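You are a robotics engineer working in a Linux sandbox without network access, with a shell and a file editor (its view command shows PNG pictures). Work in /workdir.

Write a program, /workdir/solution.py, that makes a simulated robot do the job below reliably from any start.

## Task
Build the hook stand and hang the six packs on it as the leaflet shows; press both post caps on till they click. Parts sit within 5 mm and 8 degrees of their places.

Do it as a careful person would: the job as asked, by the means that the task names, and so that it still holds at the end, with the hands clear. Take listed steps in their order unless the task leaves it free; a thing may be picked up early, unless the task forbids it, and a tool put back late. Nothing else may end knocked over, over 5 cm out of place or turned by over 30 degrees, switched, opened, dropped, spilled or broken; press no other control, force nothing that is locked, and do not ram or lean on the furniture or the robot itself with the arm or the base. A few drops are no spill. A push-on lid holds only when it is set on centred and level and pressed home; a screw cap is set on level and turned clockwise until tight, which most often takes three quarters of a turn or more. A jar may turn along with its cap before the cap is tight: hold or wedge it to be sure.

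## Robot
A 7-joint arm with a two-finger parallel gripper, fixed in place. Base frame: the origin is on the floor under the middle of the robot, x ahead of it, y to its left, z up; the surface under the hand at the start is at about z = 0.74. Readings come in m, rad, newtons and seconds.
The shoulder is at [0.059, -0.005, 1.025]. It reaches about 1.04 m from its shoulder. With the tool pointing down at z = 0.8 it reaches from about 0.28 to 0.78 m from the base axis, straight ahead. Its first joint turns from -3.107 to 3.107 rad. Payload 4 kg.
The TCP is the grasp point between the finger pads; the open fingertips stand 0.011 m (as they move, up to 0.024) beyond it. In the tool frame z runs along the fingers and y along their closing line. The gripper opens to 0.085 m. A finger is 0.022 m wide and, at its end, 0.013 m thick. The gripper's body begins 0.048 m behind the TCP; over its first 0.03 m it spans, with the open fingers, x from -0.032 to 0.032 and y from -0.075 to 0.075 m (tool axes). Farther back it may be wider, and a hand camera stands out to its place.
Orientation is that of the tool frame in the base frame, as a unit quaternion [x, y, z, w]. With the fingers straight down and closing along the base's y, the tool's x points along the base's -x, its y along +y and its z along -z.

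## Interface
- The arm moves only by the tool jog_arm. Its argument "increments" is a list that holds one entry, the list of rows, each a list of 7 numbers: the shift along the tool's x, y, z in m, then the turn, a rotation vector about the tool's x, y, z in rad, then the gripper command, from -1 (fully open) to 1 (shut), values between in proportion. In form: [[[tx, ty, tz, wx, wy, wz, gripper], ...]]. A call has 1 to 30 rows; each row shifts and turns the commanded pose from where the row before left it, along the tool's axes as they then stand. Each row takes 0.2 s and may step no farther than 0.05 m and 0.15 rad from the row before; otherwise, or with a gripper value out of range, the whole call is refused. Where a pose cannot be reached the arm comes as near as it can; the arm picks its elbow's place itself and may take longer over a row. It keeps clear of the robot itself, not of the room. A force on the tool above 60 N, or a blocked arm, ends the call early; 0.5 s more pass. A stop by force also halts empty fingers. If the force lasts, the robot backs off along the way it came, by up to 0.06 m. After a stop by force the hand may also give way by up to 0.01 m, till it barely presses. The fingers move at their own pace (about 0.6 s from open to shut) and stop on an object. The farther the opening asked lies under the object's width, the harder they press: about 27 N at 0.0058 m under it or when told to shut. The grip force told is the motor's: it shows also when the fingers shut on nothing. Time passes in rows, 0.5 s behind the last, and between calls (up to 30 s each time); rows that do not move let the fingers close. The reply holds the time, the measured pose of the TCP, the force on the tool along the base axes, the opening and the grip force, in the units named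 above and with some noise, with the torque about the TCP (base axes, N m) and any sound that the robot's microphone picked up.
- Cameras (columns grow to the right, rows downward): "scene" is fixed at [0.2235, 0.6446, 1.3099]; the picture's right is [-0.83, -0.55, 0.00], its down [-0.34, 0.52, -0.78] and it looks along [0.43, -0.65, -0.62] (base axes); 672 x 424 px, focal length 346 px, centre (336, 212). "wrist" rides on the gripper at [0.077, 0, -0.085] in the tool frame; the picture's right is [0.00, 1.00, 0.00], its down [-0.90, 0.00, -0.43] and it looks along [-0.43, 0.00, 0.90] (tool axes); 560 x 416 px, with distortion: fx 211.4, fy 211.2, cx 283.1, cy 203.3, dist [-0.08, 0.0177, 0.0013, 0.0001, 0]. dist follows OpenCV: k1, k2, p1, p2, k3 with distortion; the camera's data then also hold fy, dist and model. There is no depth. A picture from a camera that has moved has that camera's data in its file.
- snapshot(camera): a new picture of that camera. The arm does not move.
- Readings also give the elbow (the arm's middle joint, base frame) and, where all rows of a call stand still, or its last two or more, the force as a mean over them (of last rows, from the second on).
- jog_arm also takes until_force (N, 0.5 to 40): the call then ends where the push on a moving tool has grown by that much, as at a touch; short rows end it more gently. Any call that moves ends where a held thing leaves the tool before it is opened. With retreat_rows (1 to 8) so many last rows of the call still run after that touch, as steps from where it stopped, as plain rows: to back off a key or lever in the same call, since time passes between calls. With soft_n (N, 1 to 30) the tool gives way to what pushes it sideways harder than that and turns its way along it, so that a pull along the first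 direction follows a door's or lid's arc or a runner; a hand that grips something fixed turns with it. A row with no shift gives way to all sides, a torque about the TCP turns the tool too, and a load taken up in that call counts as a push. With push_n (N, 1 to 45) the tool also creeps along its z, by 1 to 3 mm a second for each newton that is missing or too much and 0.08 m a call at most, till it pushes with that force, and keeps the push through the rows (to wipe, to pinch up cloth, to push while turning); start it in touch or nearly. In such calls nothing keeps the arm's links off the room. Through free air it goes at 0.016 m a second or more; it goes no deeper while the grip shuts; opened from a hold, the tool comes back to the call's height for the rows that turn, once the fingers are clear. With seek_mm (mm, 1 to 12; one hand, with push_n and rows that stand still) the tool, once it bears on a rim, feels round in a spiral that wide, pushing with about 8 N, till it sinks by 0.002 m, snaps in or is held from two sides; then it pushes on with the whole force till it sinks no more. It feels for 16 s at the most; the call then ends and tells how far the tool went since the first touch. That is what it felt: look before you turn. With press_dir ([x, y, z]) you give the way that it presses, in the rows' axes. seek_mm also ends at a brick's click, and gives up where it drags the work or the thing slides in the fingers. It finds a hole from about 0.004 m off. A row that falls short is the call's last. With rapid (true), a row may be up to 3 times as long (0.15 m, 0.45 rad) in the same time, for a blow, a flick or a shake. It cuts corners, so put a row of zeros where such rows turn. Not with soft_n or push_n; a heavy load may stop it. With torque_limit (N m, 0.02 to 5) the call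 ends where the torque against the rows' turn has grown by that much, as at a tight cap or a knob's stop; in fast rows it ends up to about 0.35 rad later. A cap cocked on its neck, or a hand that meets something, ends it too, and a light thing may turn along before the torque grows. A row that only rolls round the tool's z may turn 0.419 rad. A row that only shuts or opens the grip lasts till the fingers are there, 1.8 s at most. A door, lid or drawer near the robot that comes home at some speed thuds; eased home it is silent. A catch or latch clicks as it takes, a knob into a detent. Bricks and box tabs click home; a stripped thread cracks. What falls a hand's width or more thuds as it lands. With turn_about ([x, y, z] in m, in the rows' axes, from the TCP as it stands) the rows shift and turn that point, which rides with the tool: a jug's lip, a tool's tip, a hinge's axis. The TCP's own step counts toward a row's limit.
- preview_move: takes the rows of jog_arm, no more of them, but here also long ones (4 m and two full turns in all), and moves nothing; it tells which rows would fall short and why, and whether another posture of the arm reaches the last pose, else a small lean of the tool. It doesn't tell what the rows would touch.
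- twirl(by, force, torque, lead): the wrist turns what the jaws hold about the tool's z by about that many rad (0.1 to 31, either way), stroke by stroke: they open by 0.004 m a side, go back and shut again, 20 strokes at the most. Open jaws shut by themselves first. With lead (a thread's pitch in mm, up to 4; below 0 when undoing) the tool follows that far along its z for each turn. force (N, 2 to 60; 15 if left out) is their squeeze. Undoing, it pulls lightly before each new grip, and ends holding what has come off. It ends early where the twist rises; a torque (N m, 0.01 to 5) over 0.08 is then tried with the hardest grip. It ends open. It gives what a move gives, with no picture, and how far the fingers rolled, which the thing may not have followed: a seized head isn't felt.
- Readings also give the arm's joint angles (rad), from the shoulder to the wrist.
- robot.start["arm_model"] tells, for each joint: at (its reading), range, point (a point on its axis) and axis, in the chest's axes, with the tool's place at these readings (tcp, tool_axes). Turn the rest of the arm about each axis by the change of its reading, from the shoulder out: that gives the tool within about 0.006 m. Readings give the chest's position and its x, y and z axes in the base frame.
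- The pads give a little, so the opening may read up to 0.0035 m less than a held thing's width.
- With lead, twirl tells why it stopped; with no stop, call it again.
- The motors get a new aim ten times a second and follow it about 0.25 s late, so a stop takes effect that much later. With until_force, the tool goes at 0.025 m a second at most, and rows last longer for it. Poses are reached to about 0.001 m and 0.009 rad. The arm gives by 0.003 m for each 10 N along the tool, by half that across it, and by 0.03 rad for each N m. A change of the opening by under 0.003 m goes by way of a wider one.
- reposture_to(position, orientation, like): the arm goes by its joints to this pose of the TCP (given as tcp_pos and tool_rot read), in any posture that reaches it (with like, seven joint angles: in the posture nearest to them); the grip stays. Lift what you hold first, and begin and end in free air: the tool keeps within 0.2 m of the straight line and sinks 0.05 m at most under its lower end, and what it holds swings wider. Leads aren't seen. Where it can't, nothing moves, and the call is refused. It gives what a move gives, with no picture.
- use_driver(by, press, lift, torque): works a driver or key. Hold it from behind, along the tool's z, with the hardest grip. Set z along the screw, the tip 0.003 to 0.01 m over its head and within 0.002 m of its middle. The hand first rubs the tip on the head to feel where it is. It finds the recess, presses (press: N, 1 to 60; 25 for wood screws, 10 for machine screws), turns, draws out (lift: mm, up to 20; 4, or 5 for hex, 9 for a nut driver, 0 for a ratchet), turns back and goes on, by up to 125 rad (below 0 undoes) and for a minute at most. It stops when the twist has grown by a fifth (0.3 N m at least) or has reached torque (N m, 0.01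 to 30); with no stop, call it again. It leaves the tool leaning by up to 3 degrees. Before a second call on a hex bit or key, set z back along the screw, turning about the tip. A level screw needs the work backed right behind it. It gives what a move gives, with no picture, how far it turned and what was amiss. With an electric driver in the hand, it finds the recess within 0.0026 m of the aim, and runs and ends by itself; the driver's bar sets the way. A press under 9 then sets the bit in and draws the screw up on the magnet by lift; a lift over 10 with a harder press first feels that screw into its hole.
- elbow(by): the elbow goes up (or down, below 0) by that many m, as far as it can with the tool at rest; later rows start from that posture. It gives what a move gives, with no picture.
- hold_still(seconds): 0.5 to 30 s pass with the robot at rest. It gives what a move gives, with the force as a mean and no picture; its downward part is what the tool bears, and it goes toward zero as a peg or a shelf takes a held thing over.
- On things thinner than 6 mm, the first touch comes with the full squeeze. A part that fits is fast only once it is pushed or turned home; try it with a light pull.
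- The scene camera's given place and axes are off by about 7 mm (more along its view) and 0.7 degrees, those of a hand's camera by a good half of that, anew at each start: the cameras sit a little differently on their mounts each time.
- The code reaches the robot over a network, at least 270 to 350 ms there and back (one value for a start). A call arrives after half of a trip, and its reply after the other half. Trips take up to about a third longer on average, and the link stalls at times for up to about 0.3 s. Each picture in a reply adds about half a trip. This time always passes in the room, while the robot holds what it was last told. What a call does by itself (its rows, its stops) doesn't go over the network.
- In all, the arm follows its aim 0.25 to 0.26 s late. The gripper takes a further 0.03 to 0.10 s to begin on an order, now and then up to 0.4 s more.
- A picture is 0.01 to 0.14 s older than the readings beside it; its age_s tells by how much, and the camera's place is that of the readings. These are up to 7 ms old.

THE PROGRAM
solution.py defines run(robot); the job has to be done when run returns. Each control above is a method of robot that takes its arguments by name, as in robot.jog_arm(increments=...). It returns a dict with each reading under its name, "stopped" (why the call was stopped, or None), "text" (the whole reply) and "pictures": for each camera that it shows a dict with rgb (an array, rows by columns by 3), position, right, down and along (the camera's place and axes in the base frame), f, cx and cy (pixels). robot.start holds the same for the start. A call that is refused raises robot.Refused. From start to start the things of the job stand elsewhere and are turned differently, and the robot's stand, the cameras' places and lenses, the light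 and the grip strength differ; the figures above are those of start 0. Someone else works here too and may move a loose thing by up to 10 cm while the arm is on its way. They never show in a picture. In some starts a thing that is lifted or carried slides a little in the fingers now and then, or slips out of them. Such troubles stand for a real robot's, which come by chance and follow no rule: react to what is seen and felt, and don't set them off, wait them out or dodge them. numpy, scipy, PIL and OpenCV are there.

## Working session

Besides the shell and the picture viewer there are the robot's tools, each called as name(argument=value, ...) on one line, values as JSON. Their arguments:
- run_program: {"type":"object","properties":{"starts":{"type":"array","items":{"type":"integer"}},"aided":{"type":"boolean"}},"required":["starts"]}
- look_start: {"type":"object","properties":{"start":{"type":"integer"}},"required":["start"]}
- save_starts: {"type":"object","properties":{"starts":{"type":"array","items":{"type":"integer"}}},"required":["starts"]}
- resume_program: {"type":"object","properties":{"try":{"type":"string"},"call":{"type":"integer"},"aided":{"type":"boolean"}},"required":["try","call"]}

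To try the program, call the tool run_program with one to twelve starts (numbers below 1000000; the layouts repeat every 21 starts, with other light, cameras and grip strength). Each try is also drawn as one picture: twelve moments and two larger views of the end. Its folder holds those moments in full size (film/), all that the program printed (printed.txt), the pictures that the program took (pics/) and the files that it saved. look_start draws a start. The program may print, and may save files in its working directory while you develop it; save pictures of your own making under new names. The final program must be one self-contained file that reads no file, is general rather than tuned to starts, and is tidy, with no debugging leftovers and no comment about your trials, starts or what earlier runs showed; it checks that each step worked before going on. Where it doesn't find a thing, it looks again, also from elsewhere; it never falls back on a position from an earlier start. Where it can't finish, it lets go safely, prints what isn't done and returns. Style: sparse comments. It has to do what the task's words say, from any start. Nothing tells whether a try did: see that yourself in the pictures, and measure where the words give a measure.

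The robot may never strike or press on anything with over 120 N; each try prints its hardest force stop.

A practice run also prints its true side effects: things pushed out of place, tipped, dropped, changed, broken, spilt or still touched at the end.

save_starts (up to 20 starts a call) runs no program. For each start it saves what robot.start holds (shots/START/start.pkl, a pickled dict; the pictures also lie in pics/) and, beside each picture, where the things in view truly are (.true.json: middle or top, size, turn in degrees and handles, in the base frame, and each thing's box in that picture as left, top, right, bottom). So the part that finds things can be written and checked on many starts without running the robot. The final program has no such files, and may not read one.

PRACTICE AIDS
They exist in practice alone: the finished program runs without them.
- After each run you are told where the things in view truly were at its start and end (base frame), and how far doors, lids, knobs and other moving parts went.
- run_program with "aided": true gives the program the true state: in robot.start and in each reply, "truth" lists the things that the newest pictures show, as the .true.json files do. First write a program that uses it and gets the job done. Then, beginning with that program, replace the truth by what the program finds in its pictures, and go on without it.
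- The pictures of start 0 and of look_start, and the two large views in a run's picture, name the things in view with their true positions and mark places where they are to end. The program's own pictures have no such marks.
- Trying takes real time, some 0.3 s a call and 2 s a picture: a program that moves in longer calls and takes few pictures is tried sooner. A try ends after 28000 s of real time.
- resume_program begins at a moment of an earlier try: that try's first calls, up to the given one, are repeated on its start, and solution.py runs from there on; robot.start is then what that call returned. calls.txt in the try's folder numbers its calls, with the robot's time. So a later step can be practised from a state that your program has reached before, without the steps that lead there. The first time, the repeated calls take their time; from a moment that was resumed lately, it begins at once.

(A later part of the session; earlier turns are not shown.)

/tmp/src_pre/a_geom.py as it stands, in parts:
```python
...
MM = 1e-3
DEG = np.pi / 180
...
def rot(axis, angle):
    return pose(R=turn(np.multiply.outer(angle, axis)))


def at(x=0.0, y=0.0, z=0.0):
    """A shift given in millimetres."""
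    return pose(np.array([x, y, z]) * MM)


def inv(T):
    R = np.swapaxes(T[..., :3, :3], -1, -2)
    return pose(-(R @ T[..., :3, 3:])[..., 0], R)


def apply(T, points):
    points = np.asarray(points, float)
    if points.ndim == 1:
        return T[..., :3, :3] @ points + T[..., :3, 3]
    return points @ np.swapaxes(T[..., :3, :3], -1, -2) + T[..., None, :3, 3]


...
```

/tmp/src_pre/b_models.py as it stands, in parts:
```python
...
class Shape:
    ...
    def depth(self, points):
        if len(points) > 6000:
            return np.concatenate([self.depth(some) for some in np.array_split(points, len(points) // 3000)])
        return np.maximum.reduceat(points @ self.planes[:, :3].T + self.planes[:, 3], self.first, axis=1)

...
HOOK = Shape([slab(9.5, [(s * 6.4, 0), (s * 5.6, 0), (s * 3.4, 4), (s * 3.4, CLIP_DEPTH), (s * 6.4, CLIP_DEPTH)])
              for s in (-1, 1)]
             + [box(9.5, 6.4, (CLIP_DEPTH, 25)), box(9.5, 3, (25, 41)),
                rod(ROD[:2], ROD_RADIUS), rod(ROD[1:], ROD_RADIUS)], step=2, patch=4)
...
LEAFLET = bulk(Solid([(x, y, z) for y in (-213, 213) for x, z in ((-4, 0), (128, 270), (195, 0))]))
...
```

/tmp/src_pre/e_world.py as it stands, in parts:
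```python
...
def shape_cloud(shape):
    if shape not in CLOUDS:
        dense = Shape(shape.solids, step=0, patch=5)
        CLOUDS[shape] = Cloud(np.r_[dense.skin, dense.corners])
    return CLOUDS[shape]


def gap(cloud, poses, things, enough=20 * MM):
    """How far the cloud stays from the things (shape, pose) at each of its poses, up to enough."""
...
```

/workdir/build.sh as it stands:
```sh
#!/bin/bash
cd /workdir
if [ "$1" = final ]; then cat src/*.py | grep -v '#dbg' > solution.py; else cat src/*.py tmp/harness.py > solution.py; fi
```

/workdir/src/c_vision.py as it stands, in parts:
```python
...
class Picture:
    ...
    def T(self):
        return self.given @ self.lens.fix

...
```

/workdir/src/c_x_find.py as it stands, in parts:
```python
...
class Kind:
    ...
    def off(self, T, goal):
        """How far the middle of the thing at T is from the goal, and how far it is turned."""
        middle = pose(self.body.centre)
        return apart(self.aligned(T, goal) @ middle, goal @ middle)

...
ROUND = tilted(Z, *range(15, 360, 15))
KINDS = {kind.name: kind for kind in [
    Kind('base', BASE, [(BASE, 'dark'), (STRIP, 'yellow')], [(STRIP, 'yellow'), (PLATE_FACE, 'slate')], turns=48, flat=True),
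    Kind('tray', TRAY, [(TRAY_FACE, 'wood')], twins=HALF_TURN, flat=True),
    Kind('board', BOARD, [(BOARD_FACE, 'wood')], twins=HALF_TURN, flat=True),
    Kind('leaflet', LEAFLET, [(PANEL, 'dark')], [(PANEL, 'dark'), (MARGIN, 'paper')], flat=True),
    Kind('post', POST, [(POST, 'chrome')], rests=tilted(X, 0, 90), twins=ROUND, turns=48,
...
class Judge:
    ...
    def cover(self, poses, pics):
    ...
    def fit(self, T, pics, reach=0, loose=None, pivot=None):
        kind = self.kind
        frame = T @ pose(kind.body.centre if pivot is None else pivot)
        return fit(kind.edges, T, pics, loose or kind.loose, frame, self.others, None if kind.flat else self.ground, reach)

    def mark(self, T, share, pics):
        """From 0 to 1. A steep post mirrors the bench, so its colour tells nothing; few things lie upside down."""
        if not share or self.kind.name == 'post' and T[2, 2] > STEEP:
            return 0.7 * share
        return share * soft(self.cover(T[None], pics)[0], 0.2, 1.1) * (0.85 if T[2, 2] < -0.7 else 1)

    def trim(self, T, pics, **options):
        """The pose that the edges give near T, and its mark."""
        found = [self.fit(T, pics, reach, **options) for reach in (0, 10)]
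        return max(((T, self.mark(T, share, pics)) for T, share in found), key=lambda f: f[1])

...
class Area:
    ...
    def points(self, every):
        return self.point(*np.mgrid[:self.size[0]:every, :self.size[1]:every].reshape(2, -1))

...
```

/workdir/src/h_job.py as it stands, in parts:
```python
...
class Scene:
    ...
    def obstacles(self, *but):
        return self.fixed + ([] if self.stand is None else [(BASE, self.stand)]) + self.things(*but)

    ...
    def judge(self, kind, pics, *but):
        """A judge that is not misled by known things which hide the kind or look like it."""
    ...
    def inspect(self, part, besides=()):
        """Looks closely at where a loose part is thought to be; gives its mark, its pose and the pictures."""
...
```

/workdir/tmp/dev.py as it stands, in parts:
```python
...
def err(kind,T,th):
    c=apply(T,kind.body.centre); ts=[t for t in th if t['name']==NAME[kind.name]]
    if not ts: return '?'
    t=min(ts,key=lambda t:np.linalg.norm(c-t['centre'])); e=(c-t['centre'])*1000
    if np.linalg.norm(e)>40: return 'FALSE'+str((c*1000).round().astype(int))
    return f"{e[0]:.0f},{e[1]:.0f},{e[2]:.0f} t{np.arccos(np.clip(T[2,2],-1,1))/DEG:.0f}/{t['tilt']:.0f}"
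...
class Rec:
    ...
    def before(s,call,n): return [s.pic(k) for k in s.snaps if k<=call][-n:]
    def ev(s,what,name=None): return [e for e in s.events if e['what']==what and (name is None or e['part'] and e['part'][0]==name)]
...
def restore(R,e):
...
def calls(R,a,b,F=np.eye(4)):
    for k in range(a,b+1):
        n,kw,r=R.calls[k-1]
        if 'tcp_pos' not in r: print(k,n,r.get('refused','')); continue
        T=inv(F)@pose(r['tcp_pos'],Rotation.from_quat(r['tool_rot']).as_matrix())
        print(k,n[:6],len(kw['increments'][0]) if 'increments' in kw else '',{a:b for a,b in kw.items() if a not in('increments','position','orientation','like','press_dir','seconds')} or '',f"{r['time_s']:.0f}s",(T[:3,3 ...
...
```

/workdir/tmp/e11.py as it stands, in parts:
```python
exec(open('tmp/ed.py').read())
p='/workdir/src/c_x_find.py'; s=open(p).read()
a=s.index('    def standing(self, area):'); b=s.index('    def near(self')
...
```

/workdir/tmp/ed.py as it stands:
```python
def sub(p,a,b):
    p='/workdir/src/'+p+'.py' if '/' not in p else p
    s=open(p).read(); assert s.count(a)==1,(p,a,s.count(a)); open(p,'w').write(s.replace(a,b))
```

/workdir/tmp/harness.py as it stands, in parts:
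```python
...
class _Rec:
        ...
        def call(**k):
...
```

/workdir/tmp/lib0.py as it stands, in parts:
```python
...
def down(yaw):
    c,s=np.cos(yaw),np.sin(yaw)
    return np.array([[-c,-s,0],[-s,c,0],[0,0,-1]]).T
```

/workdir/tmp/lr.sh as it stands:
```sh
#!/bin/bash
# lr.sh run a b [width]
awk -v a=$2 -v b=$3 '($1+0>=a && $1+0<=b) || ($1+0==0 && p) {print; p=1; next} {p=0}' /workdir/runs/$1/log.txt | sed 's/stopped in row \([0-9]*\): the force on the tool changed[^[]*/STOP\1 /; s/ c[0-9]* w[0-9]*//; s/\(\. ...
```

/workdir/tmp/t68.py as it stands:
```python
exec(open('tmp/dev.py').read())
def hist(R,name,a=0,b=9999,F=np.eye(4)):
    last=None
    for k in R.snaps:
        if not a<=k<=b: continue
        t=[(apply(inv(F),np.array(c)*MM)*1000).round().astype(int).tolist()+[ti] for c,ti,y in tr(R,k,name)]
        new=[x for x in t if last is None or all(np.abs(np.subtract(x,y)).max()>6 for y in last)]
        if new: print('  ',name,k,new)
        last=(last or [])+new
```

View /workdir/tmp/a.png

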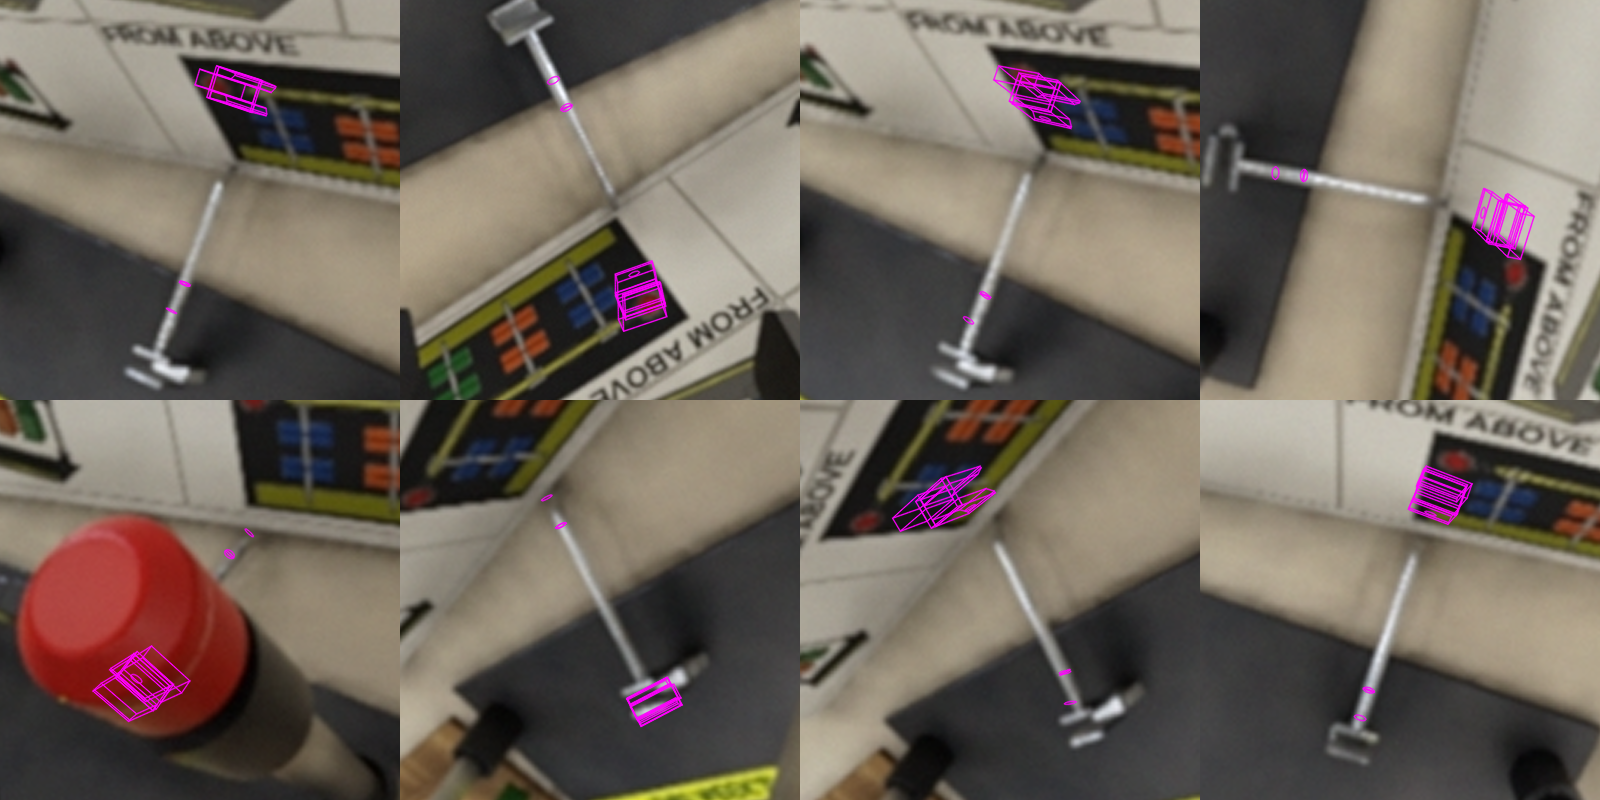

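```bash
cd /workdir && sed -n '/^def soft/,/^$/p;/^class Picture/,/^def calibrate/p' src/c_vision.py; cat tmp/t77.py; cat tmp/t87.py
```

```text
def soft(x, edge, width):
    return np.clip((x - edge) / width + 0.5, 0, 1)

class Picture:
    def __init__(self, data, lens, opening=85.0):
        self.raw, self.lens, self.opening = np.ascontiguousarray(data['rgb'], np.uint8), lens, opening
        self.given = pose(data['position'], axes_from(data['along'], np.array(data['right'])))
        self.focal = np.array([data['f'], data.get('fy', data['f'])])
        self.middle = np.array([data['cx'], data['cy']])
        self.dist = np.array(data.get('dist', np.zeros(5)), float)

    @property
    def T(self):
        return self.given @ self.lens.fix

    @property
    def tool(self):
        return self.given @ inv(MOUNT)

    def channels(self, blur):
        return cv2.split(cv2.GaussianBlur(self.raw * self.lens.gain, (0, 0), blur))

    @functools.lru_cache(12)
    def contrast(self, colour):
        rgb = self.raw * self.lens.gain
        return CONTRAST[colour](*cv2.split(rgb)) if colour else rgb

    @functools.lru_cache(120)
    def shows(self, colour):
        return np.uint8(255 * MATCH[colour](*self.channels(0.6)))

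    def match(self, *colours):
        return np.maximum.reduce([self.shows(colour) for colour in colours]) / np.float32(255)

    def chrome(self):
        """Bare metal mirrors the ceiling, so it shows as narrow streaks that are bluer than the bench."""
        r, g, b = self.channels(0.7)
        blue = (b + 8) / (0.6 * r + 0.4 * g + 8)
        width = int(np.clip(self.focal[0] * 0.011 / (self.T[2, 3] - TABLE), 4, 20)) * 2 + 1
        around, dim = (cv2.morphologyEx(v, cv2.MORPH_OPEN, np.ones((width, width), np.uint8)) for v in (blue, g))
        on_bench = soft(blue - around, 0.03 + 0.3 * np.maximum(0.86 - around, 0), 0.04) * soft(blue, 0.72, 0.1)
        return np.maximum(on_bench * soft(g, 95, 30), soft(g / (dim + 10), 1.45, 0.3) * soft(blue, 0.92, 0.06) * soft(g, 85, 30))

    def evidence(self, colour):
        """From 1 where a pixel has the colour to -1 where it has not; 0 where something may stand in front."""
        match = self.chrome() if colour == 'chrome' else self.match(colour)
        own = colour.split()[0]
        if own != colour:
            width = int(np.clip(self.focal[0] * 0.012 / (self.T[2, 3] - TABLE - 0.03), 3, 30)) * 2 + 1
            match = np.maximum(cv2.morphologyEx(match, cv2.MORPH_CLOSE, np.ones((width, width), np.uint8)), 0.4 * self.match('paper'))
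        front = self.match(*[c for c in VIVID + ('dark',) * (own in ('wood', 'paper')) if c != own])
        front = cv2.dilate(front, np.ones((3, 3))) * (1 - match * (colour in VIVID))
        return (2 * match - 1) * self.clear * (1 - front)

    def pixels(self, points):
        T = self.T
        return self.project(*np.moveaxis((points - T[:3, 3]) @ T[:3, :3], -1, 0))

    def project(self, x, y, z):
        scale = 1 / np.maximum(z, 1e-3)
        x, y = x * scale, y * scale
        rr = np.minimum(x * x + y * y, 9)
        k1, k2, p1, p2, k3, fx, fy, cx, cy = np.r_[self.dist, self.focal, self.middle].tolist()
        gain = 1 + rr * (k1 + rr * (k2 + rr * k3)) + 2 * (p1 * y + p2 * x)
        uv = np.stack([(x * gain + p2 * rr) * fx + cx, (y * gain + p1 * rr) * fy + cy], -1)
        uv[rr >= 9] = -1e4
        return uv

    def rays(self, uv):
        flat = cv2.undistortPointsIter((np.reshape(uv, (-1, 1, 2)) - self.middle) / self.focal, np.eye(3), self.dist,
                                       None, None, (3, 20, 1e-8))[:, 0]
        return unit(np.c_[flat, np.ones(len(flat))])

    def lines(self):
        """The longest straight edges, each as the rays to its two ends."""
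        found = [cv2.createLineSegmentDetector().detect(channel)[0] for channel in cv2.split(self.raw)[::2]]
        ends = np.concatenate([np.zeros((1, 1, 4)) + (0, 0, 1, 1)] + [some for some in found if some is not None]).reshape(-1, 2, 2)
        ends = ends[np.argsort(-np.linalg.norm(ends[:, 0] - ends[:, 1], axis=1))[:400]]
        return self.rays(ends).reshape(-1, 2, 3) @ self.T[:3, :3].T

    @staticmethod
    def sample(image, uv, outside=0.0):
        flat = uv.reshape(-1, 2).astype(np.float32)
        grid = np.resize(flat, (-(-len(flat) // 1024), 1024, 2))
        out = cv2.remap(image, grid, None, cv2.INTER_LINEAR, borderValue=(outside,) * 3)
        return out.reshape((-1,) + image.shape[2:])[:len(flat)].reshape(uv.shape[:-1] + image.shape[2:])

    @property
    def clear(self):
        """1 where the hand does not hide the room."""
        key = round(self.opening / 2) * 2
        if key not in self.lens.hidden:
            h, w = self.raw.shape[:2]
            uv = np.mgrid[:h // 4, :w // 4][::-1].reshape(2, -1).T * 4 + 1.5
            eye = MOUNT @ self.lens.fix
            free = ~bulk(*hand_shape(key).solids[:12]).blocks(eye[:3, 3], apply(eye, self.rays(uv)), 2.5 * MM)
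            self.lens.hidden[key] = cv2.resize(free.reshape(h // 4, w // 4).astype(np.float32), (w, h))
        return self.lens.hidden[key]

    def in_frame(self, uv, border=3):
        h, w = self.raw.shape[:2]
        return (uv[..., 0] > border) & (uv[..., 0] < w - 1 - border) & (uv[..., 1] > border) & (uv[..., 1] < h - 1 - border)

    def hides(self, points, others=()):
        eye = self.T[:3, 3]
        hidden = self.sample(self.clear, self.pixels(points)) < 0.999 if len(points) else np.zeros(0, bool)
        if hidden.any():
            back = inv(self.tool)
            hidden[hidden] = hand_shape(self.opening).blocks(apply(back, eye + 0.01 * self.T[:3, 2]), apply(back, points[hidden]), 1 * MM, 0)
        rays = unit(points - eye)
        for shape, T in others:
            to = apply(T, shape.centre) - eye
            near = to @ to - (rays @ to) ** 2 < (shape.radius + 2 * MM) ** 2
            if near.any():
                back = inv(T)
                hidden[near] |= shape.blocks(apply(back, eye), apply(back, points[near]), 1 * MM, 3 * MM)
        return hidden


# ---------------------------------------------------------------- fitting shapes to pictures

def edge_profiles(shape, colour, T, pic, steps, others):
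    """The shape's visible edge points, how each shifts across its edge in the picture as it moves, and
    how strong an edge the picture has at the given pixel offsets from it."""
    colour = colour if colour in CONTRAST else None
    eye = apply(inv(T), pic.T[:3, 3])
    sight = shape.edge - eye
    front_a, front_b = (shape.side_a * sight).sum(1) < 0, (shape.side_b * sight).sum(1) < 0
    rim = (front_a != front_b) & ~shape.mark
    crease = front_a & front_b & shape.sharp & ~shape.mark & (colour is None)
    keep = np.nonzero(rim | crease | shape.mark & ((shape.side_a * unit(sight)).sum(1) < -0.2))[0]
    keep = keep[pic.in_frame(pic.pixels(apply(T, shape.edge[keep])))]
    across = np.cross(unit(sight[keep]), shape.along[keep])
    wide = np.linalg.norm(across, axis=1) > 0.25
    keep, across = keep[wide], unit(across[wide])
    out = np.where(shape.mark[keep, None], shape.side_b[keep], shape.side_a[keep] + shape.side_b[keep])
    across *= np.sign((across * out).sum(1))[:, None]
    local = shape.edge[keep]
    seen = ~shape.blocks(eye, local, -0.1 * MM) & ~pic.hides(apply(T, local), others)
    if colour:
        seen &= shape.mark[keep] | ~shape.blocks(eye, local + across * 1.5 * MM, short=-1)
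    points, keep, across = apply(T, local[seen]), keep[seen], across[seen] @ T[:3, :3].T
    if not len(points):
        return points, points, np.zeros((0, len(steps)), np.float32)
    uv = pic.pixels(points)
    slope = np.stack([pic.pixels(points + d * 1e-5) - uv for d in np.eye(3)], -1) / 1e-5
    tangent = unit(np.einsum('nij,nj->ni', slope, shape.along[keep] @ T[:3, :3].T))
    normal = tangent[:, ::-1] * [1, -1]
    normal *= np.sign(np.einsum('ni,nij,nj->n', normal, slope, across))[:, None]
    spots = uv[:, None] + steps[:, None] * normal[:, None]
    profile = sum(pic.sample(pic.contrast(colour), spots + side * tangent[:, None]) for side in (-1, 0, 1)) / 3
    rise = ndimage.gaussian_filter1d(profile, 1.2, axis=1, order=1, mode='nearest') * 2
    response = np.maximum(-rise, 0) if colour else np.sqrt((rise ** 2).mean(2))
    return points, np.einsum('ni,nij->nj', normal, slope), response * pic.in_frame(spots, 2)


def pixel_steps(span):
    return np.arange(-np.ceil(span) - 2, np.ceil(span) + 2.1, 0.5, dtype=np.float32)


def edge_matches(shape, colour, T, pic, span, others=()):
    """Like edge_profiles, but gives the offset and the firmness of the best edge within span pixels."""
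    steps = pixel_steps(span)
    points, slope, response = edge_profiles(shape, colour, T, pic, steps, others)
    before, here, after, steps = response[:, :-2], response[:, 1:-1], response[:, 2:], steps[1:-1]
    peak = (here >= before) & (here > after) & (np.abs(steps) <= span)
    merit = (peak * here) ** (1.0 if colour in CONTRAST else 0.5) * np.exp(-(steps / span) ** 2)
    i, k = np.arange(len(points)), merit.argmax(1)
    a, b, c = before[i, k], here[i, k], after[i, k]
    offset = steps[k] + 0.25 * np.clip((a - c) / np.minimum(a - 2 * b + c, -1e-6), -1, 1)
    return points, slope, offset, soft(b, 4, 5) * (merit[i, k] > 0)


def motion_rows(points, slope, T):
    g, p = slope @ T[:3, :3], apply(inv(T), points)
    return np.c_[g, np.cross(p, g)]


def robust_step(J, offset, weight, span, stiffness, pull, stops=None):
    """The motion that best explains the offsets; stops are rows and gaps that may not fall below zero."""
    x, scale, pressed = np.zeros(J.shape[1]), span, False
    rows, gaps = stops or (np.zeros((0, len(x))), np.zeros(0))
    for _ in range(5):
        w = weight / (1 + ((offset - J @ x) / scale) ** 2) ** 2
        pressed = pressed | (gaps + rows @ x < -0.3 * MM)
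        firm = rows.T * pressed * 3e8 / max(pressed.sum(), 1)
        x = np.linalg.solve((J.T * w) @ J + firm @ rows + np.diag(stiffness), (J.T * w) @ offset - firm @ gaps + pull)
        scale = max(scale * 0.7, 0.7)
    return x


def best_overlay(J, response, steps, sigma, stops):
    """The motion, of about sigma at most, that lays the edge points best on the picture's edges."""
    merit = (response / (response + 5)).astype(np.float32)
    first = np.arange(len(J))[:, None] * len(steps)
    J, rows, gaps = (J * sigma * 2).astype(np.float32), stops[0] * sigma, stops[1][:, None]
    found = []
    for _ in range(3):
        mean, spread = np.zeros(6), np.eye(6)
        for blur in np.geomspace(steps[-1] / 3, 0.5, 9):
            eased = cv2.GaussianBlur(cv2.dilate(merit, np.ones((1, 2 * int(blur) + 1))), (0, 1), 1.5 * blur)
            x = RANDOM.multivariate_normal(mean, spread, 200, method='cholesky').T
            k = np.clip(J @ x.astype(np.float32) + len(steps) / 2, 0, len(steps) - 1).astype(np.intp)
            score = eased.take(first + k).mean(0) - 0.004 * (x ** 2).sum(0) - 25 * np.maximum(-gaps - rows @ x, 0).max(0, initial=0)
            best = x[:, np.argsort(-score)[:20]]
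            mean, spread = best.mean(1), 0.85 * np.cov(best) + 0.2 * spread
        found.append((score.max(), mean * sigma))
    return max(found, key=lambda f: f[0])[1]


def fit(looks, T, pics, loose, frame=None, others=(), ground=None, reach=0):
    """Refines the pose T by the edges in the pictures; gives it and the share of its edges that were found.

    loose says in mm and degrees, along the axes of frame, how far the pose may well be off. With reach, a search
    over that many pixels comes first. ground gives the points of a pose that may not sink and their room below.
    """
    T, frame = (untwist(twist(A)) for A in (T, T if frame is None else frame))
    start, count = T, 0
    rel, sigma = inv(T) @ frame, np.array(loose) * np.repeat([MM, DEG], 3)
    for k, span in enumerate([reach] * bool(reach) + [3, 2, 2]):
        F, wide = T @ rel, reach and k == 0
        found = [edge_profiles(shape, colour, T, pic, pixel_steps(span), others) if wide else
                 edge_matches(shape, colour, T, pic, span, others) for shape, colour in looks for pic in pics]
        if sum(len(f[0]) for f in found) < 8:
            return start, 0.0
        points, slope, *seen = (np.concatenate(f) for f in zip(*found))
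        feet, gaps = ground(T) if ground else (np.zeros((0, 3)), np.zeros(0))
        J, stops = motion_rows(points, slope, F), (motion_rows(feet, np.tile(Z, (len(feet), 1)), F), gaps)
        if wide:
            some = slice(None, None, len(J) // 500 + 1)
            x = best_overlay(J[some], seen[0][some], pixel_steps(span), sigma, stops)
        else:
            x = robust_step(J, *seen, span * 0.6, 6 / sigma ** 2, 6 / sigma ** 2 * twist(inv(F) @ frame), stops)
        T, count = F @ untwist(x) @ inv(rel), max(count, len(J))
    slack = np.maximum(1, 0.6 * MM * np.linalg.norm(slope, axis=1))
    return T, float(seen[1] @ np.exp(-((seen[0] - J @ x) / slack) ** 2)) / count


def calibrate(lens, things, pics):
exec(open('tmp/dev.py').read())
tot=0; bad=0; marks={}
for run in sys.argv[1:]:
    R=Rec(run); e=R.ev('survey')[0]; j=restore(R,e); j.parts=j.parts[:2]
    k0=[x for x in R.events if x['what']=='sign'][0]['call']; pics=[R.pic(k) for k in R.snaps if k<=k0]; th=R.th(pics); out=[]; t0=time.time()
    for name,count in COUNTS.items():
        found=j.search(KINDS[name],pics,j.bench,count)
        for T,m in (found+[(None,0)]*count)[:count]:
            tot+=1
            if T is None: out.append(name+' none'); continue
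            j.parts.append(Part(KINDS[name],T)); s=err(KINDS[name],T,th); marks.setdefault(name,[]).append(m)
            if 'FALSE' in s or m<.42 or max(abs(int(v)) for v in s.split()[0].split(','))>3 or abs(eval(s.split()[1][1:].replace('/','-')))>5: out.append(f'{name} {m:.2f} {s}')
    bad+=len(out); print(run,f'{time.time()-t0:.0f}s',out)
print(tot,bad,{k:round(float(np.mean(v)),2) for k,v in marks.items()})
import sys; sys.argv=sys.argv[:1]
exec(open('tmp/t86.py').read())
for b in test(list(KINDS),'',3.2): print('   ',b)
```

```bash
cd /workdir && export OMP_NUM_THREADS=1 OPENBLAS_NUM_THREADS=1; sed -n '/^PACK = /,$p' src/b_models.py | head -50; cat src/e_world.py | head -50; cat > tmp/t100.py <<'E'
exec(open('tmp/t68.py').read())
R=Rec('023_start162'); K=KINDS['hook']
for c in (382,473,507,540):
    e=[e for e in R.ev('inspect','hook') if e['call']<=c][-1]; T=e['part'][1]; j=restore(R,e)
    P=apply(T,shape_cloud(HOOK).points.reshape(-1,3))
    print(c,(gap(shape_cloud(HOOK),T[None],[(LEAFLET,j.leaflet)])*1000).round(), (LEAFLET.depth(apply(inv(j.leaflet),P)).min(1)<-3*MM).mean())
E
python3 tmp/t100.py
```

```text
PACK = Shape([box(25, 10, (0, 66)), box(25, 1, (66, 98))],
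             [m for s in (-1, 1) for m in ring_marks((0, s, HOLE_Z), HOLE_RADIUS, s * Y)
              + [((-24, s * 10, z), (24, s * 10, z), s * Y, way) for z, way in ((18, Z), (46, -Z))]],
             paint=lambda p, n: 1.0 - (np.abs(n[:, 1]) > 0.9) * ((p[:, 2] < 66) | (np.hypot(p[:, 0], p[:, 2] - HOLE_Z) < HOLE_RADIUS)))
PRINT = Shape([box(25, 10, (0, 66))], step=0, patch=9, paint=lambda p, n: 0.8 * (np.abs(n[:, 1]) > 0.9))
SIGN = Shape([box(95, 2, (47, 97))] + [box((x - w, x + w), d, z) for x in (-40, 40)
                                       for w, d, z in ((10, 6.4, (0, 25)), (6, 3, (25, 47)))], step=0)
SIGN_FACE = Shape([box(95, 2, (47, 97))], [((-94, 2 * s, z), (94, 2 * s, z), s * Y, way) for s in (-1, 1) for z, way in ((83, Z), (97, -Z))],
                  step=4, patch=8, paint=lambda p, n: 1.0 - (np.abs(n[:, 1]) > 0.9) * (p[:, 2] > 83))
BAR_IN_PLACE = Shape([Solid(s.corners / MM + (0, POST_Y, BAR_Z)) for s in BAR.solids], step=4, patch=0)
CAPS_IN_PLACE = Shape([Solid(CAP.corners / MM + (x, POST_Y, CAP_Z)) for x in (-POST_X, POST_X)], patch=0)
PLATE_FACE = Shape([box(150, (-45, 75), (0, PLATE))], step=0, patch=14)


def bulk(*solids):
    return Shape(solids, step=0, patch=0)


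TRAY_FACE = Shape([box(160, 115, (0, 8))], step=8, patch=25)
TRAY = bulk(box(160, 115, (0, 8)), box((127, 133), 106, (8, 48)), *[box((x - 2, x + 2), 110, (8, 12)) for x in (-41, -68, -111, -139)])
RACK = bulk(box((-95, 145), (165, 275), (0, 12)), *[box((x - 4, x + 4), (163, 277), (8, 64)) for x in range(-75, 126, 50)])
SHELVES = bulk(box((-75, 160), (310, 800), (0, 450)), box((-175, -75), (335, 800), (0, 300)), box((230, 450), (345, 800), (0, 300)))
NEXT_BENCH = bulk(box((-220, 700), (-1500, -830), (0, 70)))
BOARD_FACE = Shape([box(160, 100, (0, 8))], step=8, patch=25)
HOLDERS = [at(x, -62, 8) for x in (40, 120)]
BOARD = bulk(box(160, 100, (0, 8)), box(62, (2, 8), (8, 34)), *[upright(x, 70, (8, 34), 5) for x in (-128, 128)],
             *[upright(x, -62, (8, 34), 13) for x in (40, 120)])


def on_sheet(y, up, **options):
    return Shape([Solid([(0.45 * s + d, v, 0.893 * s) for v in y for s in up for d in (0, 0.5)])], **options)


PANEL = on_sheet((-168, -32), (13, 83), step=5, patch=10)
MARGIN = on_sheet((-25, 40), (5, 90), step=0, patch=14)
LEAFLET = bulk(Solid([(x, y, z) for y in (-213, 213) for x, z in ((-4, 0), (128, 270), (195, 0))]))
GROUND = bulk(box(3000, 3000, (-100, 0)))


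def finger_tip(opening):
    """How far the fingertips stand beyond the TCP, in mm, at an opening in mm."""
    return np.sqrt(57.5 ** 2 - (opening / 2 - 5.7) ** 2) - 33


def link(half, a, b, r):
    angle = np.arange(8) * np.pi / 4
    return slab(half, [(y + r * np.cos(t), z + r * np.sin(t)) for y, z in (a, b) for t in angle])


MOUNT = pose(np.array([77, 0, -84.6]) * MM, axes_from([-0.4303, 0, 0.9027], Y))

# ---------------------------------------------------------------- keeping clear

class Cloud:
    """Points over a moving body, in small bunches so that far ones are ruled out at once."""

    def __init__(self, points, size=32):
        bunches = [points]
        while len(bunches[0]) > size:
            order = [b[np.argsort(b[:, np.ptp(b, axis=0).argmax()])] for b in bunches]
            bunches = [half for b in order for half in np.array_split(b, 2)]
        self.points = np.array([b[np.arange(len(bunches[0])) % len(b)] for b in bunches])
        self.centres = self.points.mean(1)
        self.radii = np.linalg.norm(self.points - self.centres[:, None], axis=2).max(1)


CLOUDS = {}


def hand_cloud(opening):
    key = int(round(opening))
    if key not in CLOUDS:
        solids = hand_shape(key).solids
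        tips = Shape(solids[0:2] + solids[5:7], step=3, patch=3.5)
        rest = Shape([solids[2], solids[7]] + solids[10:], step=0, patch=7)
        CLOUDS[key] = Cloud(np.r_[tips.edge, tips.skin, rest.skin, rest.corners])
    return CLOUDS[key]


def shape_cloud(shape):
    if shape not in CLOUDS:
        dense = Shape(shape.solids, step=0, patch=5)
        CLOUDS[shape] = Cloud(np.r_[dense.skin, dense.corners])
    return CLOUDS[shape]


def gap(cloud, poses, things, enough=20 * MM):
    """How far the cloud stays from the things (shape, pose) at each of its poses, up to enough."""
    if len(poses) > 1000:
        return np.concatenate([gap(cloud, some, things, enough) for some in np.array_split(poses, len(poses) // 500)])
    least = np.full(len(poses), enough)
    centres = apply(poses, cloud.centres)
    for shape, T in things:
        near = np.linalg.norm(centres - apply(T, shape.centre), axis=2) - cloud.radii - shape.radius < enough
        i, k = np.nonzero(near)
        if len(i):
            back = inv(T)
            close = shape.depth(apply(back, centres[i, k])).min(1) - cloud.radii[k] < least[i]
            i, k = i[close], k[close]
            for s in range(0, len(i), 400):
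382 [-28.] 0.590625
473 [-23.] 0.63125
507 [-1.] 0.0
540 [-17.] 0.56875
```

```bash
cd /workdir && python3 - <<'E'
exec(open('tmp/ed.py').read())
sub('c_x_find','''    def mark(self, T, share, pics):
        """From 0 to 1. A steep post mirrors the bench, so its colour tells nothing; few things lie upside down."""
''','''    def buried(self, T):
        """The share of the thing at T that would be deep inside the others."""
        points = apply(T, shape_cloud(self.kind.body).centres)
        return np.mean(np.any([shape.depth(apply(inv(F), points)).min(1) < -6 * MM for shape, F in self.others], 0))

    def mark(self, T, share, pics):
        """From 0 to 1. A steep post mirrors the bench, so its colour tells nothing; few things lie upside down."""
        share *= 1 - self.buried(T)
''')
E
./build.sh; export OMP_NUM_THREADS=1 OPENBLAS_NUM_THREADS=1; cat > tmp/t101.py <<'E'
exec(open('tmp/t68.py').read())
# replays inspect on the recorded pictures: t101 kind run:call...
name=sys.argv[1]; K=KINDS[name]
for a in sys.argv[2:]:
    run,c=a.split(':'); R=Rec(run); e=[e for e in R.ev('inspect',name) if e['call']<=int(c)][-1]; j=restore(R,e); part=j.parts[e['part'][2]]
    pics=R.before(e['call'],2); j.portraits=lambda *a,**k: pics; j.close_ups=lambda *a,**k: []; T0=part.T
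    out=[]
    for _ in range(3):
        part.T=T0; m,T,_=j.inspect(part); out.append(f'{m:.2f} {err(K,T,pics[-1].truth)}')
    print(a,part.lost,out)
E
python3 tmp/t101.py hook 023_start162:{382,473,488,507,514,532,540,562}; tmp/lr.sh 023_start162 700 1100 130 | grep -v "candidate hook 0.[012]"; python3 -c "
exec(open('tmp/t68.py').read())
print({k:len(shape_cloud(v.body).centres) for k,v in KINDS.items() if not v.flat})"
```

```text
023_start162:382 True ['0.46 11,-12,8 t114/166', '0.46 16,1,24 t14/166', '0.47 11,-12,9 t106/166']
023_start162:473 False ['0.54 10,0,25 t15/166', '0.53 10,0,25 t15/166', '0.53 11,3,24 t20/166']
023_start162:488 False ['0.06 FALSE[750  67 778]', '0.06 FALSE[747  73 769]', '0.07 FALSE[747  72 773]']
023_start162:507 True ['0.43 11,-18,23 t68/160', '0.44 8,-14,21 t64/160', '0.49 8,-20,15 t120/160']
023_start162:514 True ['0.43 12,3,11 t2/160', '0.42 14,1,14 t6/160', '0.44 13,3,13 t4/160']
023_start162:532 True ['0.48 12,-1,18 t2/160', '0.50 9,0,16 t5/160', '0.47 13,-2,19 t5/160']
023_start162:540 True ['0.59 19,-3,24 t17/160', '0.60 20,-3,24 t17/160', '0.60 20,-2,24 t17/160']
023_start162:562 False ['0.15 25,-7,7 t92/162', '0.16 24,-7,8 t98/162', '0.15 25,-7,8 t92/162']
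702 1708s inspect hook 0.02 0.15 0.09 0.08 True  <err -273.7,131.2,-129.8 t121/3>
709 1726s candidate hook 0.51 [0.5 -0.2 0.7]  <err -30.0,-475.3,-124.5 t124/3>
717 1747s inspect hook 0.00 0.00 0.02 0.04 True  <err -74.9,-479.5,-129.2 t93/3>
723 1764s candidate hook 0.41 [0.6 -0.0 0.7]  <err 51.5,-231.8,-145.4 t104/3>
731 1789s inspect hook 0.00 0.00 0.00 0.03 True  <err 126.9,-101.0,40.4 t112/162>
731 1789s candidate hook 0.38 [0.7 -0.0 0.7]  <err 33.6,-154.3,34.3 t76/162>
739 1810s inspect hook 0.00 0.00 0.00 0.11 True  <err -43.6,-221.9,45.8 t143/162>
739 1810s candidate hook 0.30 [0.6 -0.0 0.7]  <err 55.2,-166.0,16.9 t99/162>
747 1836s inspect hook 0.00 0.00 0.00 0.01 True  <err -83.8,-275.0,-0.2 t89/162>
754 1854s candidate hook 0.32 [0.3 0.4 0.7]  <err -238.2,166.3,-120.6 t78/3>
762 1869s inspect hook 0.19 0.12 0.28 0.18 True  <err -243.1,155.6,-119.2 t81/3>
800 1971s inspect hook 0.00 0.00 0.01 0.06 True  <err -193.3,-301.9,37.9 t127/162>
808 1994s inspect hook 0.00 0.15 0.06 0.11 True  <err -276.6,151.1,-158.0 t19/3>
818 2017s inspect hook 0.33 0.33 0.31 0.28 True  <err 2.4,0.8,1.0 t161/162>
826 2040s inspect hook 0.10 0.00 0.11 0.04 True  <err 2.1,-1.3,3.2 t153/162>
834 2060s inspect hook 0.00 0.00 0.00 0.13 True  <err -148.5,398.1,-123.9 t93/3>
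843 2080s inspect hook 0.00 0.00 0.00 0.03 True  <err -164.4,-205.4,46.0 t109/162>
851 2100s inspect hook 0.02 0.11 0.03 0.20 True  <err 32.9,10.5,43.9 t49/162>
860 2134s inspect hook 0.00 0.00 0.00 0.09 True  <err -54.2,-9.9,-150.7 t33/3>
869 2159s inspect hook 0.28 0.29 0.27 0.14 True  <err 2.5,0.7,0.7 t161/162>
877 2179s inspect hook 0.00 0.08 0.07 0.15 True  <err -110.8,462.2,-130.2 t123/3>
885 2204s inspect hook 0.00 0.06 0.00 0.00 True  <err -93.5,13.9,5.5 t170/162>
885 2204s move hook False 
885 2204s blocked hook inf orange 
893 2227s inspect orange 0.60 0.63 True  <err 1.1,0.7,-0.0 t0/0>
893 2227s neighbour green 0.57 0.78  <err 1.1,1.7,-0.0 t0/0>
893 2227s move orange False 
893 2227s plan orange 2.79 1 True 318 0.00 
897 2236s pick orange 1 0.73 [0.1 10.3] [0.0 -0.1 -0.0 -1.8 0.6 6.1]  <err 1.2,0.7,-0.0 t0/0>
902 2244s grip None 50 50.90 30.90 [0.3 0.6 0.6] [-0.4 0.2 -0.1 0.0 0.0 3.2] 
907 2254s in hand 0.69 0.69 [-0.1 -0.0 0.1 0.3 -5.3 -0.3]  <err 0.8,1.1,-0.4 t0/0>
909 2259s set down STOP8 [0.2 -0.6 -0.1 -1.0 0.1 1.9] 
912 2264s site hook 2.28 inf 
923 2285s inspect hook 0.29 0.26 True  <err 2.6,0.9,1.0 t161/162>
923 2285s move hook False 
923 2285s blocked hook 10.53 None 
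923 2285s nudge hook 11.13 [0.0 0.0 0.0] 
930 2342s nudged False [51.1 0.5 0.5] [-0.4 -0.3 0.6] 
932 2345s site hook 2.12 inf 
943 2374s inspect hook 0.23 0.35 True  <err 22.4,8.4,19.7 t28/160>
943 2374s move hook False 
943 2374s blocked hook 10.94 sign 
950 2389s inspect sign 0.83 0.83 True  <err 1.2,0.2,-0.5 t0/0>
950 2389s move sign False 
950 2389s plan sign 2.20 6 True 195 0.00 
955 2398s pick sign 6 0.97 [0.4 1.9] [-0.1 1.0 0.0 6.9 -0.0 -0.8]  <err 1.1,0.8,-0.5 t0/0>
960 2406s grip None 4 3.70 28.20 [-0.7 -0.2 0.3] [0.1 -0.1 -0.4 2.0 2.0 -2.3] 
961 2409s STAGED sign [-6.8 -587.6 171.9] 
962 2413s TROUBLE the part left the fingers None 
971 2426s candidate sign 0.71 [0.5 -0.1 0.7]  <err 0.8,0.2,0.1 t1/0>
978 2439s inspect sign 0.83 0.84 True  <err 0.7,0.3,-0.4 t0/0>
978 2439s review 
985 2454s lean 0.56 [-0.2 39.1 172.0] 
985 2454s sight hook 0.53 1.39 0.43 [1.1 -0.3 -0.3 6.5 -2.4 2.9]  <err 1.5,0.1,-1.4 t3/3>
991 2468s lean 0.42 [-0.5 39.0 171.9] 
991 2468s sight hook 0.62 1.12 0.83 [0.2 -0.0 -0.3 14.4 -0.2 0.8]  <err 1.8,-0.0,-1.8 t4/3>
991 2468s site sign 0.08 0.08 
991 2468s site hook inf inf 
1000 2493s inspect hook 0.30 0.31 True  <err 21.6,5.3,21.9 t18/160>
1000 2493s move hook False 
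1000 2493s plan hook inf 301 False 350 0.00 
1004 2508s pick hook 301 0.41 [0.7 26.2] [0.6 -0.2 0.4 2.1 -17.7 11.7]  <err 21.5,4.6,22.4 t19/160>
1009 2516s grip None 5.00 4.80 28.60 [0.3 -0.3 0.1] [-0.2 0.1 2.6 -0.8 -0.4 1.4] 
1017 2542s site hook 0.15 0.17 
1017 2542s --- a hook 
1024 2562s inspect hook 0.00 0.00 True  <err 12.7,14.1,24.6 t17/165>
1028 2571s STOPPED Traceback (most recent call last): |   File "solution.py", line 2535, in run |     job.build() |     ~~~~~~~~~^
1028 2571s end MB 312 
{'post': 16, 'bar': 32, 'cap': 8, 'hook': 16, 'sign': 64, 'blue': 32, 'orange': 32, 'green': 32}
```

```bash
cd /workdir && export OMP_NUM_THREADS=1 OPENBLAS_NUM_THREADS=1; sed -n '/^def restore/,/^def [a-z]*(/p;/^def err/,/^def [a-z]*(/p;/^def tr(/,/^def [a-z]*(/p' tmp/dev.py | head -50; cat > tmp/t102.py <<'E'
exec(open('tmp/t68.py').read())
import glob,collections
W={'hook':np.array([0,-14.7,18])*MM,'sign':np.array([0,0,62])*MM,'post':np.array([0,0,85])*MM,'blue':np.array([0,0,35])*MM}
W['green']=W['orange']=W['blue']
def steady(j,kind,T,part,tol):
    points=apply(T,shape_cloud(kind.body).points.reshape(-1,3))
    room=np.min([shape.depth(apply(inv(F),points)).min(1) for shape,F in j.obstacles(part)],0)
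    arms=points[room<tol*MM]-apply(T,W.get(kind.name,kind.body.centre))
    return (arms@np.array(ROUND)[:,:3,0].T).max(0,initial=-.05).min()*1000
res=collections.defaultdict(list); cases=[]
for d in sorted(glob.glob('runs/019_*')+glob.glob('runs/023_*')+glob.glob('runs/018_*')):
    try: R=Rec(d[5:])
    except Exception as x: print(d,x); continue
    for e in R.events:
        if e['what']!='inspect' or e['part'][2] is None: continue
        name,T,k=e['part']; K=KINDS[name]; j=restore(R,e); truth=R.calls[e['call']-1][2].get('truth')
        if not truth: continue
        s=err(K,T,truth); ok='FALSE' not in s and max(abs(int(v)) for v in s.split()[0].split(','))<=4 and abs(eval(s.split()[1][1:].replace('/','-')))<=8
        v=[steady(j,K,T,j.parts[k],t) for t in (3,5)]
        res[name,ok].append(v)
        if ok and v[1]<-3: print(d[5:],e['call'],name,s,np.round(v))
        if name=='hook' and 'FALSE' not in s: cases.append((d[5:],e['call'],ok,s))
for k,v in sorted(res.items()): v=np.array(v); print(k,len(v),(v<-3).mean(0).round(2))
pickle.dump(cases,open('tmp/hookcases.pkl','wb')); print([c for c in cases if not c[2]])
E
timeout 570 python3 tmp/t102.py
```

```text
def err(kind,T,th):
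    c=apply(T,kind.body.centre); ts=[t for t in th if t['name']==NAME[kind.name]]
    if not ts: return '?'
    t=min(ts,key=lambda t:np.linalg.norm(c-t['centre'])); e=(c-t['centre'])*1000
    if np.linalg.norm(e)>40: return 'FALSE'+str((c*1000).round().astype(int))
    return f"{e[0]:.0f},{e[1]:.0f},{e[2]:.0f} t{np.arccos(np.clip(T[2,2],-1,1))/DEG:.0f}/{t['tilt']:.0f}"
def zoom(p,c,mm,size,img=None):
def restore(R,e):
    class F: start=R.d['start']; Refused=RuntimeError
    j=Job(F); j.arm.lens=R.L; R.L.fix,R.L.gain=e['fix'],e['gain']
    j.top=e.get("top",e["stand"]); j.stand,j.tray,j.board,j.leaflet=e['stand'],e['tray'],e['board'],e['leaflet']; j.set_fixtures()
    for name,T,s,h,*l in e['parts']:
        p=Part(KINDS[name],T,last=l[0] if l else None); j.parts.append(p)
        if s is not None: p.slot=j.slots[s]; p.slot.part=p; p.slot.done=True
        if h: j.held=p; j.arm.load=e['load'] if e['load'] is None else (p.kind.body,e['load'])
    j.arm.T,j.arm.q=e['T'],np.array(e['q']); j.arm.opening=[c[2]['opening'] for c in R.calls[:e['call']] if 'opening' in c[2]][-1]*1000
    return j
def calls(R,a,b,F=np.eye(4)):
def tr(R,k,name):
    return [(np.round(np.array(t['centre'])*1000).tolist(),t['tilt'],t['yaw']) for t in R.calls[k-1][2].get('truth') or [] if t['name']==NAME[name]]
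018_start144 394 hook 1,0,-0 t5/5 [-6. -6.]
018_start144 863 blue 1,0,1 t91/90 [-50.  -8.]
018_start144 1102 blue 1,1,1 t91/90 [-50.  -8.]
023_start165 281 hook -1,0,-1 t5/5 [-6. -6.]
023_start165 420 hook -1,0,-1 t6/7 [-6. -6.]
023_start166 485 hook -2,-1,4 t94/91 [-19. -15.]
('bar', False) 1 [0. 0.]
('bar', True) 81 [0. 0.]
('blue', True) 88 [0.05 0.02]
('cap', False) 33 [0.36 0.03]
('cap', True) 106 [0. 0.]
('green', False) 7 [0.57 0.57]
('green', True) 81 [0.02 0.  ]
('hook', False) 143 [0.36 0.27]
('hook', True) 199 [0.12 0.02]
('orange', True) 65 [0. 0.]
('post', False) 240 [0.22 0.17]
('post', True) 205 [0. 0.]
('sign', False) 2 [1. 1.]
('sign', True) 56 [0. 0.]
[('019_start153', 263, False, '-1,1,3 t80/90'), ('019_start153', 440, False, '-1,1,4 t75/90'), ('019_start153', 529, False, '-1,1,4 t76/90'), ('019_start153', 977, False, '-5,-2,4 t148/90'), ('019_start154', 336, False, '4,20,11 t90/165'), ('019_start154', 370, False, '-0,12,25 t34/165'), ('023_start161', 354, False, '3,-2,4 t71/84'), ('023_start162', 473, False, '33,-1,19 t12/166'), ('023_start162', 507, False, '6,-4,18 t53/160'), ('023_start162', 514, False, '16,4,16 t15/160'), ('023_start162', 532, False, '15,-4,22 t15/160'), ('023_start162', 540, False, '27,-3,22 t15/160'), ('023_start162', 562, False, '25,-7,8 t91/162'), ('023_start162', 826, False, '2,-1,3 t153/162'), ('023_start162', 943, False, '22,8,20 t28/160'), ('023_start162', 1000, False, '22,5,22 t18/160'), ('023_start162', 1024, False, '13,14,25 t17/165'), ('023_start163', 357, False, '1,-1,4 t78/90'), ('023_start163', 379, False, '1,-1,4 t80/90'), ('023_start164', 380, False, '0,0,4 t81/90'), ('023_start169', 488, False, '1,-2,7 t72/90')]
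```

```bash
cd /workdir && export OMP_NUM_THREADS=1 OPENBLAS_NUM_THREADS=1; cat > tmp/t103.py <<'E'
exec(open('tmp/t68.py').read())
K=KINDS['hook']; WT=np.array([0,-14.7,18])*MM
def steady(things,T):
    points=apply(T,shape_cloud(HOOK).points.reshape(-1,3))
    room=np.min([shape.depth(apply(inv(F),points)).min(1) for shape,F in things],0)
    arms=points[room<5*MM]-apply(T,WT)
    return (arms@np.array(ROUND)[:,:3,0].T).max(0,initial=-.05).min()*1000
mid=at(0,-47,8)
SW=np.array([mid@rot(Z,f)@rot(Y,r*DEG)@at(y=s)@inv(mid) for f in (0,np.pi) for r in range(0,360,20) for s in range(-36,37,4)])
for a in sys.argv[1:]:
    run,c=a.split(':'); R=Rec(run); e=[e for e in R.ev('inspect','hook') if e['call']<=int(c)][-1]; j=restore(R,e); part=j.parts[e['part'][2]]
    pics=R.before(e['call'],2); T=e['part'][1]; J=j.judge(K,pics,part); things=j.obstacles(part); t0=time.time()
    P=T@SW; g=gap(shape_cloud(HOOK),P,things); P=P[g>-7*MM]
    cov=J.cover(np.r_[T[None],P],pics); sh=np.array([J.fit(A,pics)[1] for A in P[np.argsort(-cov[1:])[:0]]])
    print(a,len(P),'given',round(J.trim(T,pics)[1],2),cov[0].round(2),round(steady(things,T)),err(K,T,pics[-1].truth))
    out=[]
    for k in np.argsort(-cov[1:])[:40]:
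        if any(K.off(P[k],B)[0]<6*MM and K.off(P[k],B)[1]<.5 for B in out): continue
        out.append(P[k]); A,m=J.trim(P[k],pics)
        print('    ',cov[k+1].round(2),round(m,2),'share',round(J.fit(A,pics)[1],2),'cov',J.cover(np.array([T,A]),pics)[1].round(2),round(steady(things,A)),err(K,A,pics[-1].truth))
        if len(out)>4: break
E
python3 tmp/t103.py 023_start162:{473,507,540,943,1000} 019_start154:{336,370}
```

```text
023_start162:473 128 given 0.26 0.83 7 33,-1,19 t12/166
     1.14 0.57 share 0.57 cov 1.16 -14 8,-7,23 t40/166
     1.11 0.52 share 0.53 cov 1.1 -7 10,6,24 t29/166
     1.07 0.54 share 0.54 cov 1.09 -9 6,-12,16 t77/166
     1.0 0.48 share 0.51 cov 1.01 -9 5,-10,9 t115/166
     0.87 0.53 share 0.54 cov 0.89 -13 8,12,19 t64/166
023_start162:507 297 given 0.53 0.58 -50 6,-4,18 t53/160
     0.58 0.53 share 0.63 cov 0.57 -50 6,-4,18 t52/160
     0.44 0.49 share 0.65 cov 0.4 -50 3,12,5 t129/160
     0.43 0.49 share 0.65 cov 0.6 -50 7,-4,18 t54/160
     0.42 0.46 share 0.6 cov 0.48 -50 10,12,18 t40/160
     0.42 0.41 share 0.57 cov 0.45 -50 7,-10,12 t89/160
023_start162:540 182 given 0.41 0.83 4 27,-3,22 t15/160
     0.8 0.54 share 0.54 cov 0.89 -2 13,-2,25 t19/160
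     0.77 0.43 share 0.46 cov 0.8 -8 8,-12,20 t67/160
     0.72 0.44 share 0.47 cov 0.72 -4 14,7,24 t43/160
     0.66 0.32 share 0.43 cov 0.63 -6 6,-13,12 t99/160
     0.58 0.37 share 0.51 cov 0.59 -5 9,-1,27 t20/160
023_start162:943 262 given 0.36 0.63 -5 22,8,20 t28/160
     0.64 0.32 share 0.49 cov 0.62 8 0,6,2 t151/160
     0.64 0.36 share 0.4 cov 0.63 -4 23,4,21 t12/160
     0.59 0.33 share 0.51 cov 0.58 -6 27,-11,9 t98/160
     0.53 0.38 share 0.52 cov 0.7 -5 28,-5,20 t33/160
     0.51 0.31 share 0.41 cov 0.46 -6 28,12,17 t49/160
023_start162:1000 281 given 0.31 0.46 -5 22,5,22 t18/160
     0.53 0.31 share 0.4 cov 0.51 -4 22,-4,22 t30/160
     0.47 0.4 share 0.47 cov 0.66 -8 -0,-9,24 t52/160
     0.46 0.31 share 0.42 cov 0.46 -5 22,5,22 t19/160
     0.44 0.29 share 0.57 cov 0.3 -11 11,-5,25 t34/160
     0.42 0.37 share 0.6 cov 0.51 11 1,3,2 t159/160
019_start154:336 359 given 0.36 0.53 3 4,20,11 t90/165
     0.79 0.41 share 0.58 cov 0.8 6 -3,1,2 t162/165
     0.79 0.36 share 0.48 cov 0.88 -50 -11,-3,9 t108/165
     0.76 0.35 share 0.53 cov 0.68 -9 5,10,20 t50/165
     0.58 0.35 share 0.5 cov 0.68 -50 -9,4,23 t33/165
     0.57 0.34 share 0.51 cov 0.62 -50 -13,0,17 t66/165
019_start154:370 395 given 0.46 0.75 -9 -0,12,25 t34/165
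     0.75 0.46 share 0.46 cov 0.75 -9 -0,12,25 t33/165
     0.58 0.39 share 0.44 cov 0.55 -2 6,12,17 t70/165
     0.52 0.37 share 0.51 cov 0.42 -4 3,11,19 t51/165
     0.45 0.39 share 0.45 cov 0.44 -3 7,10,11 t106/165
     0.44 0.3 share 0.48 cov 0.36 -3 10,8,9 t100/165
```

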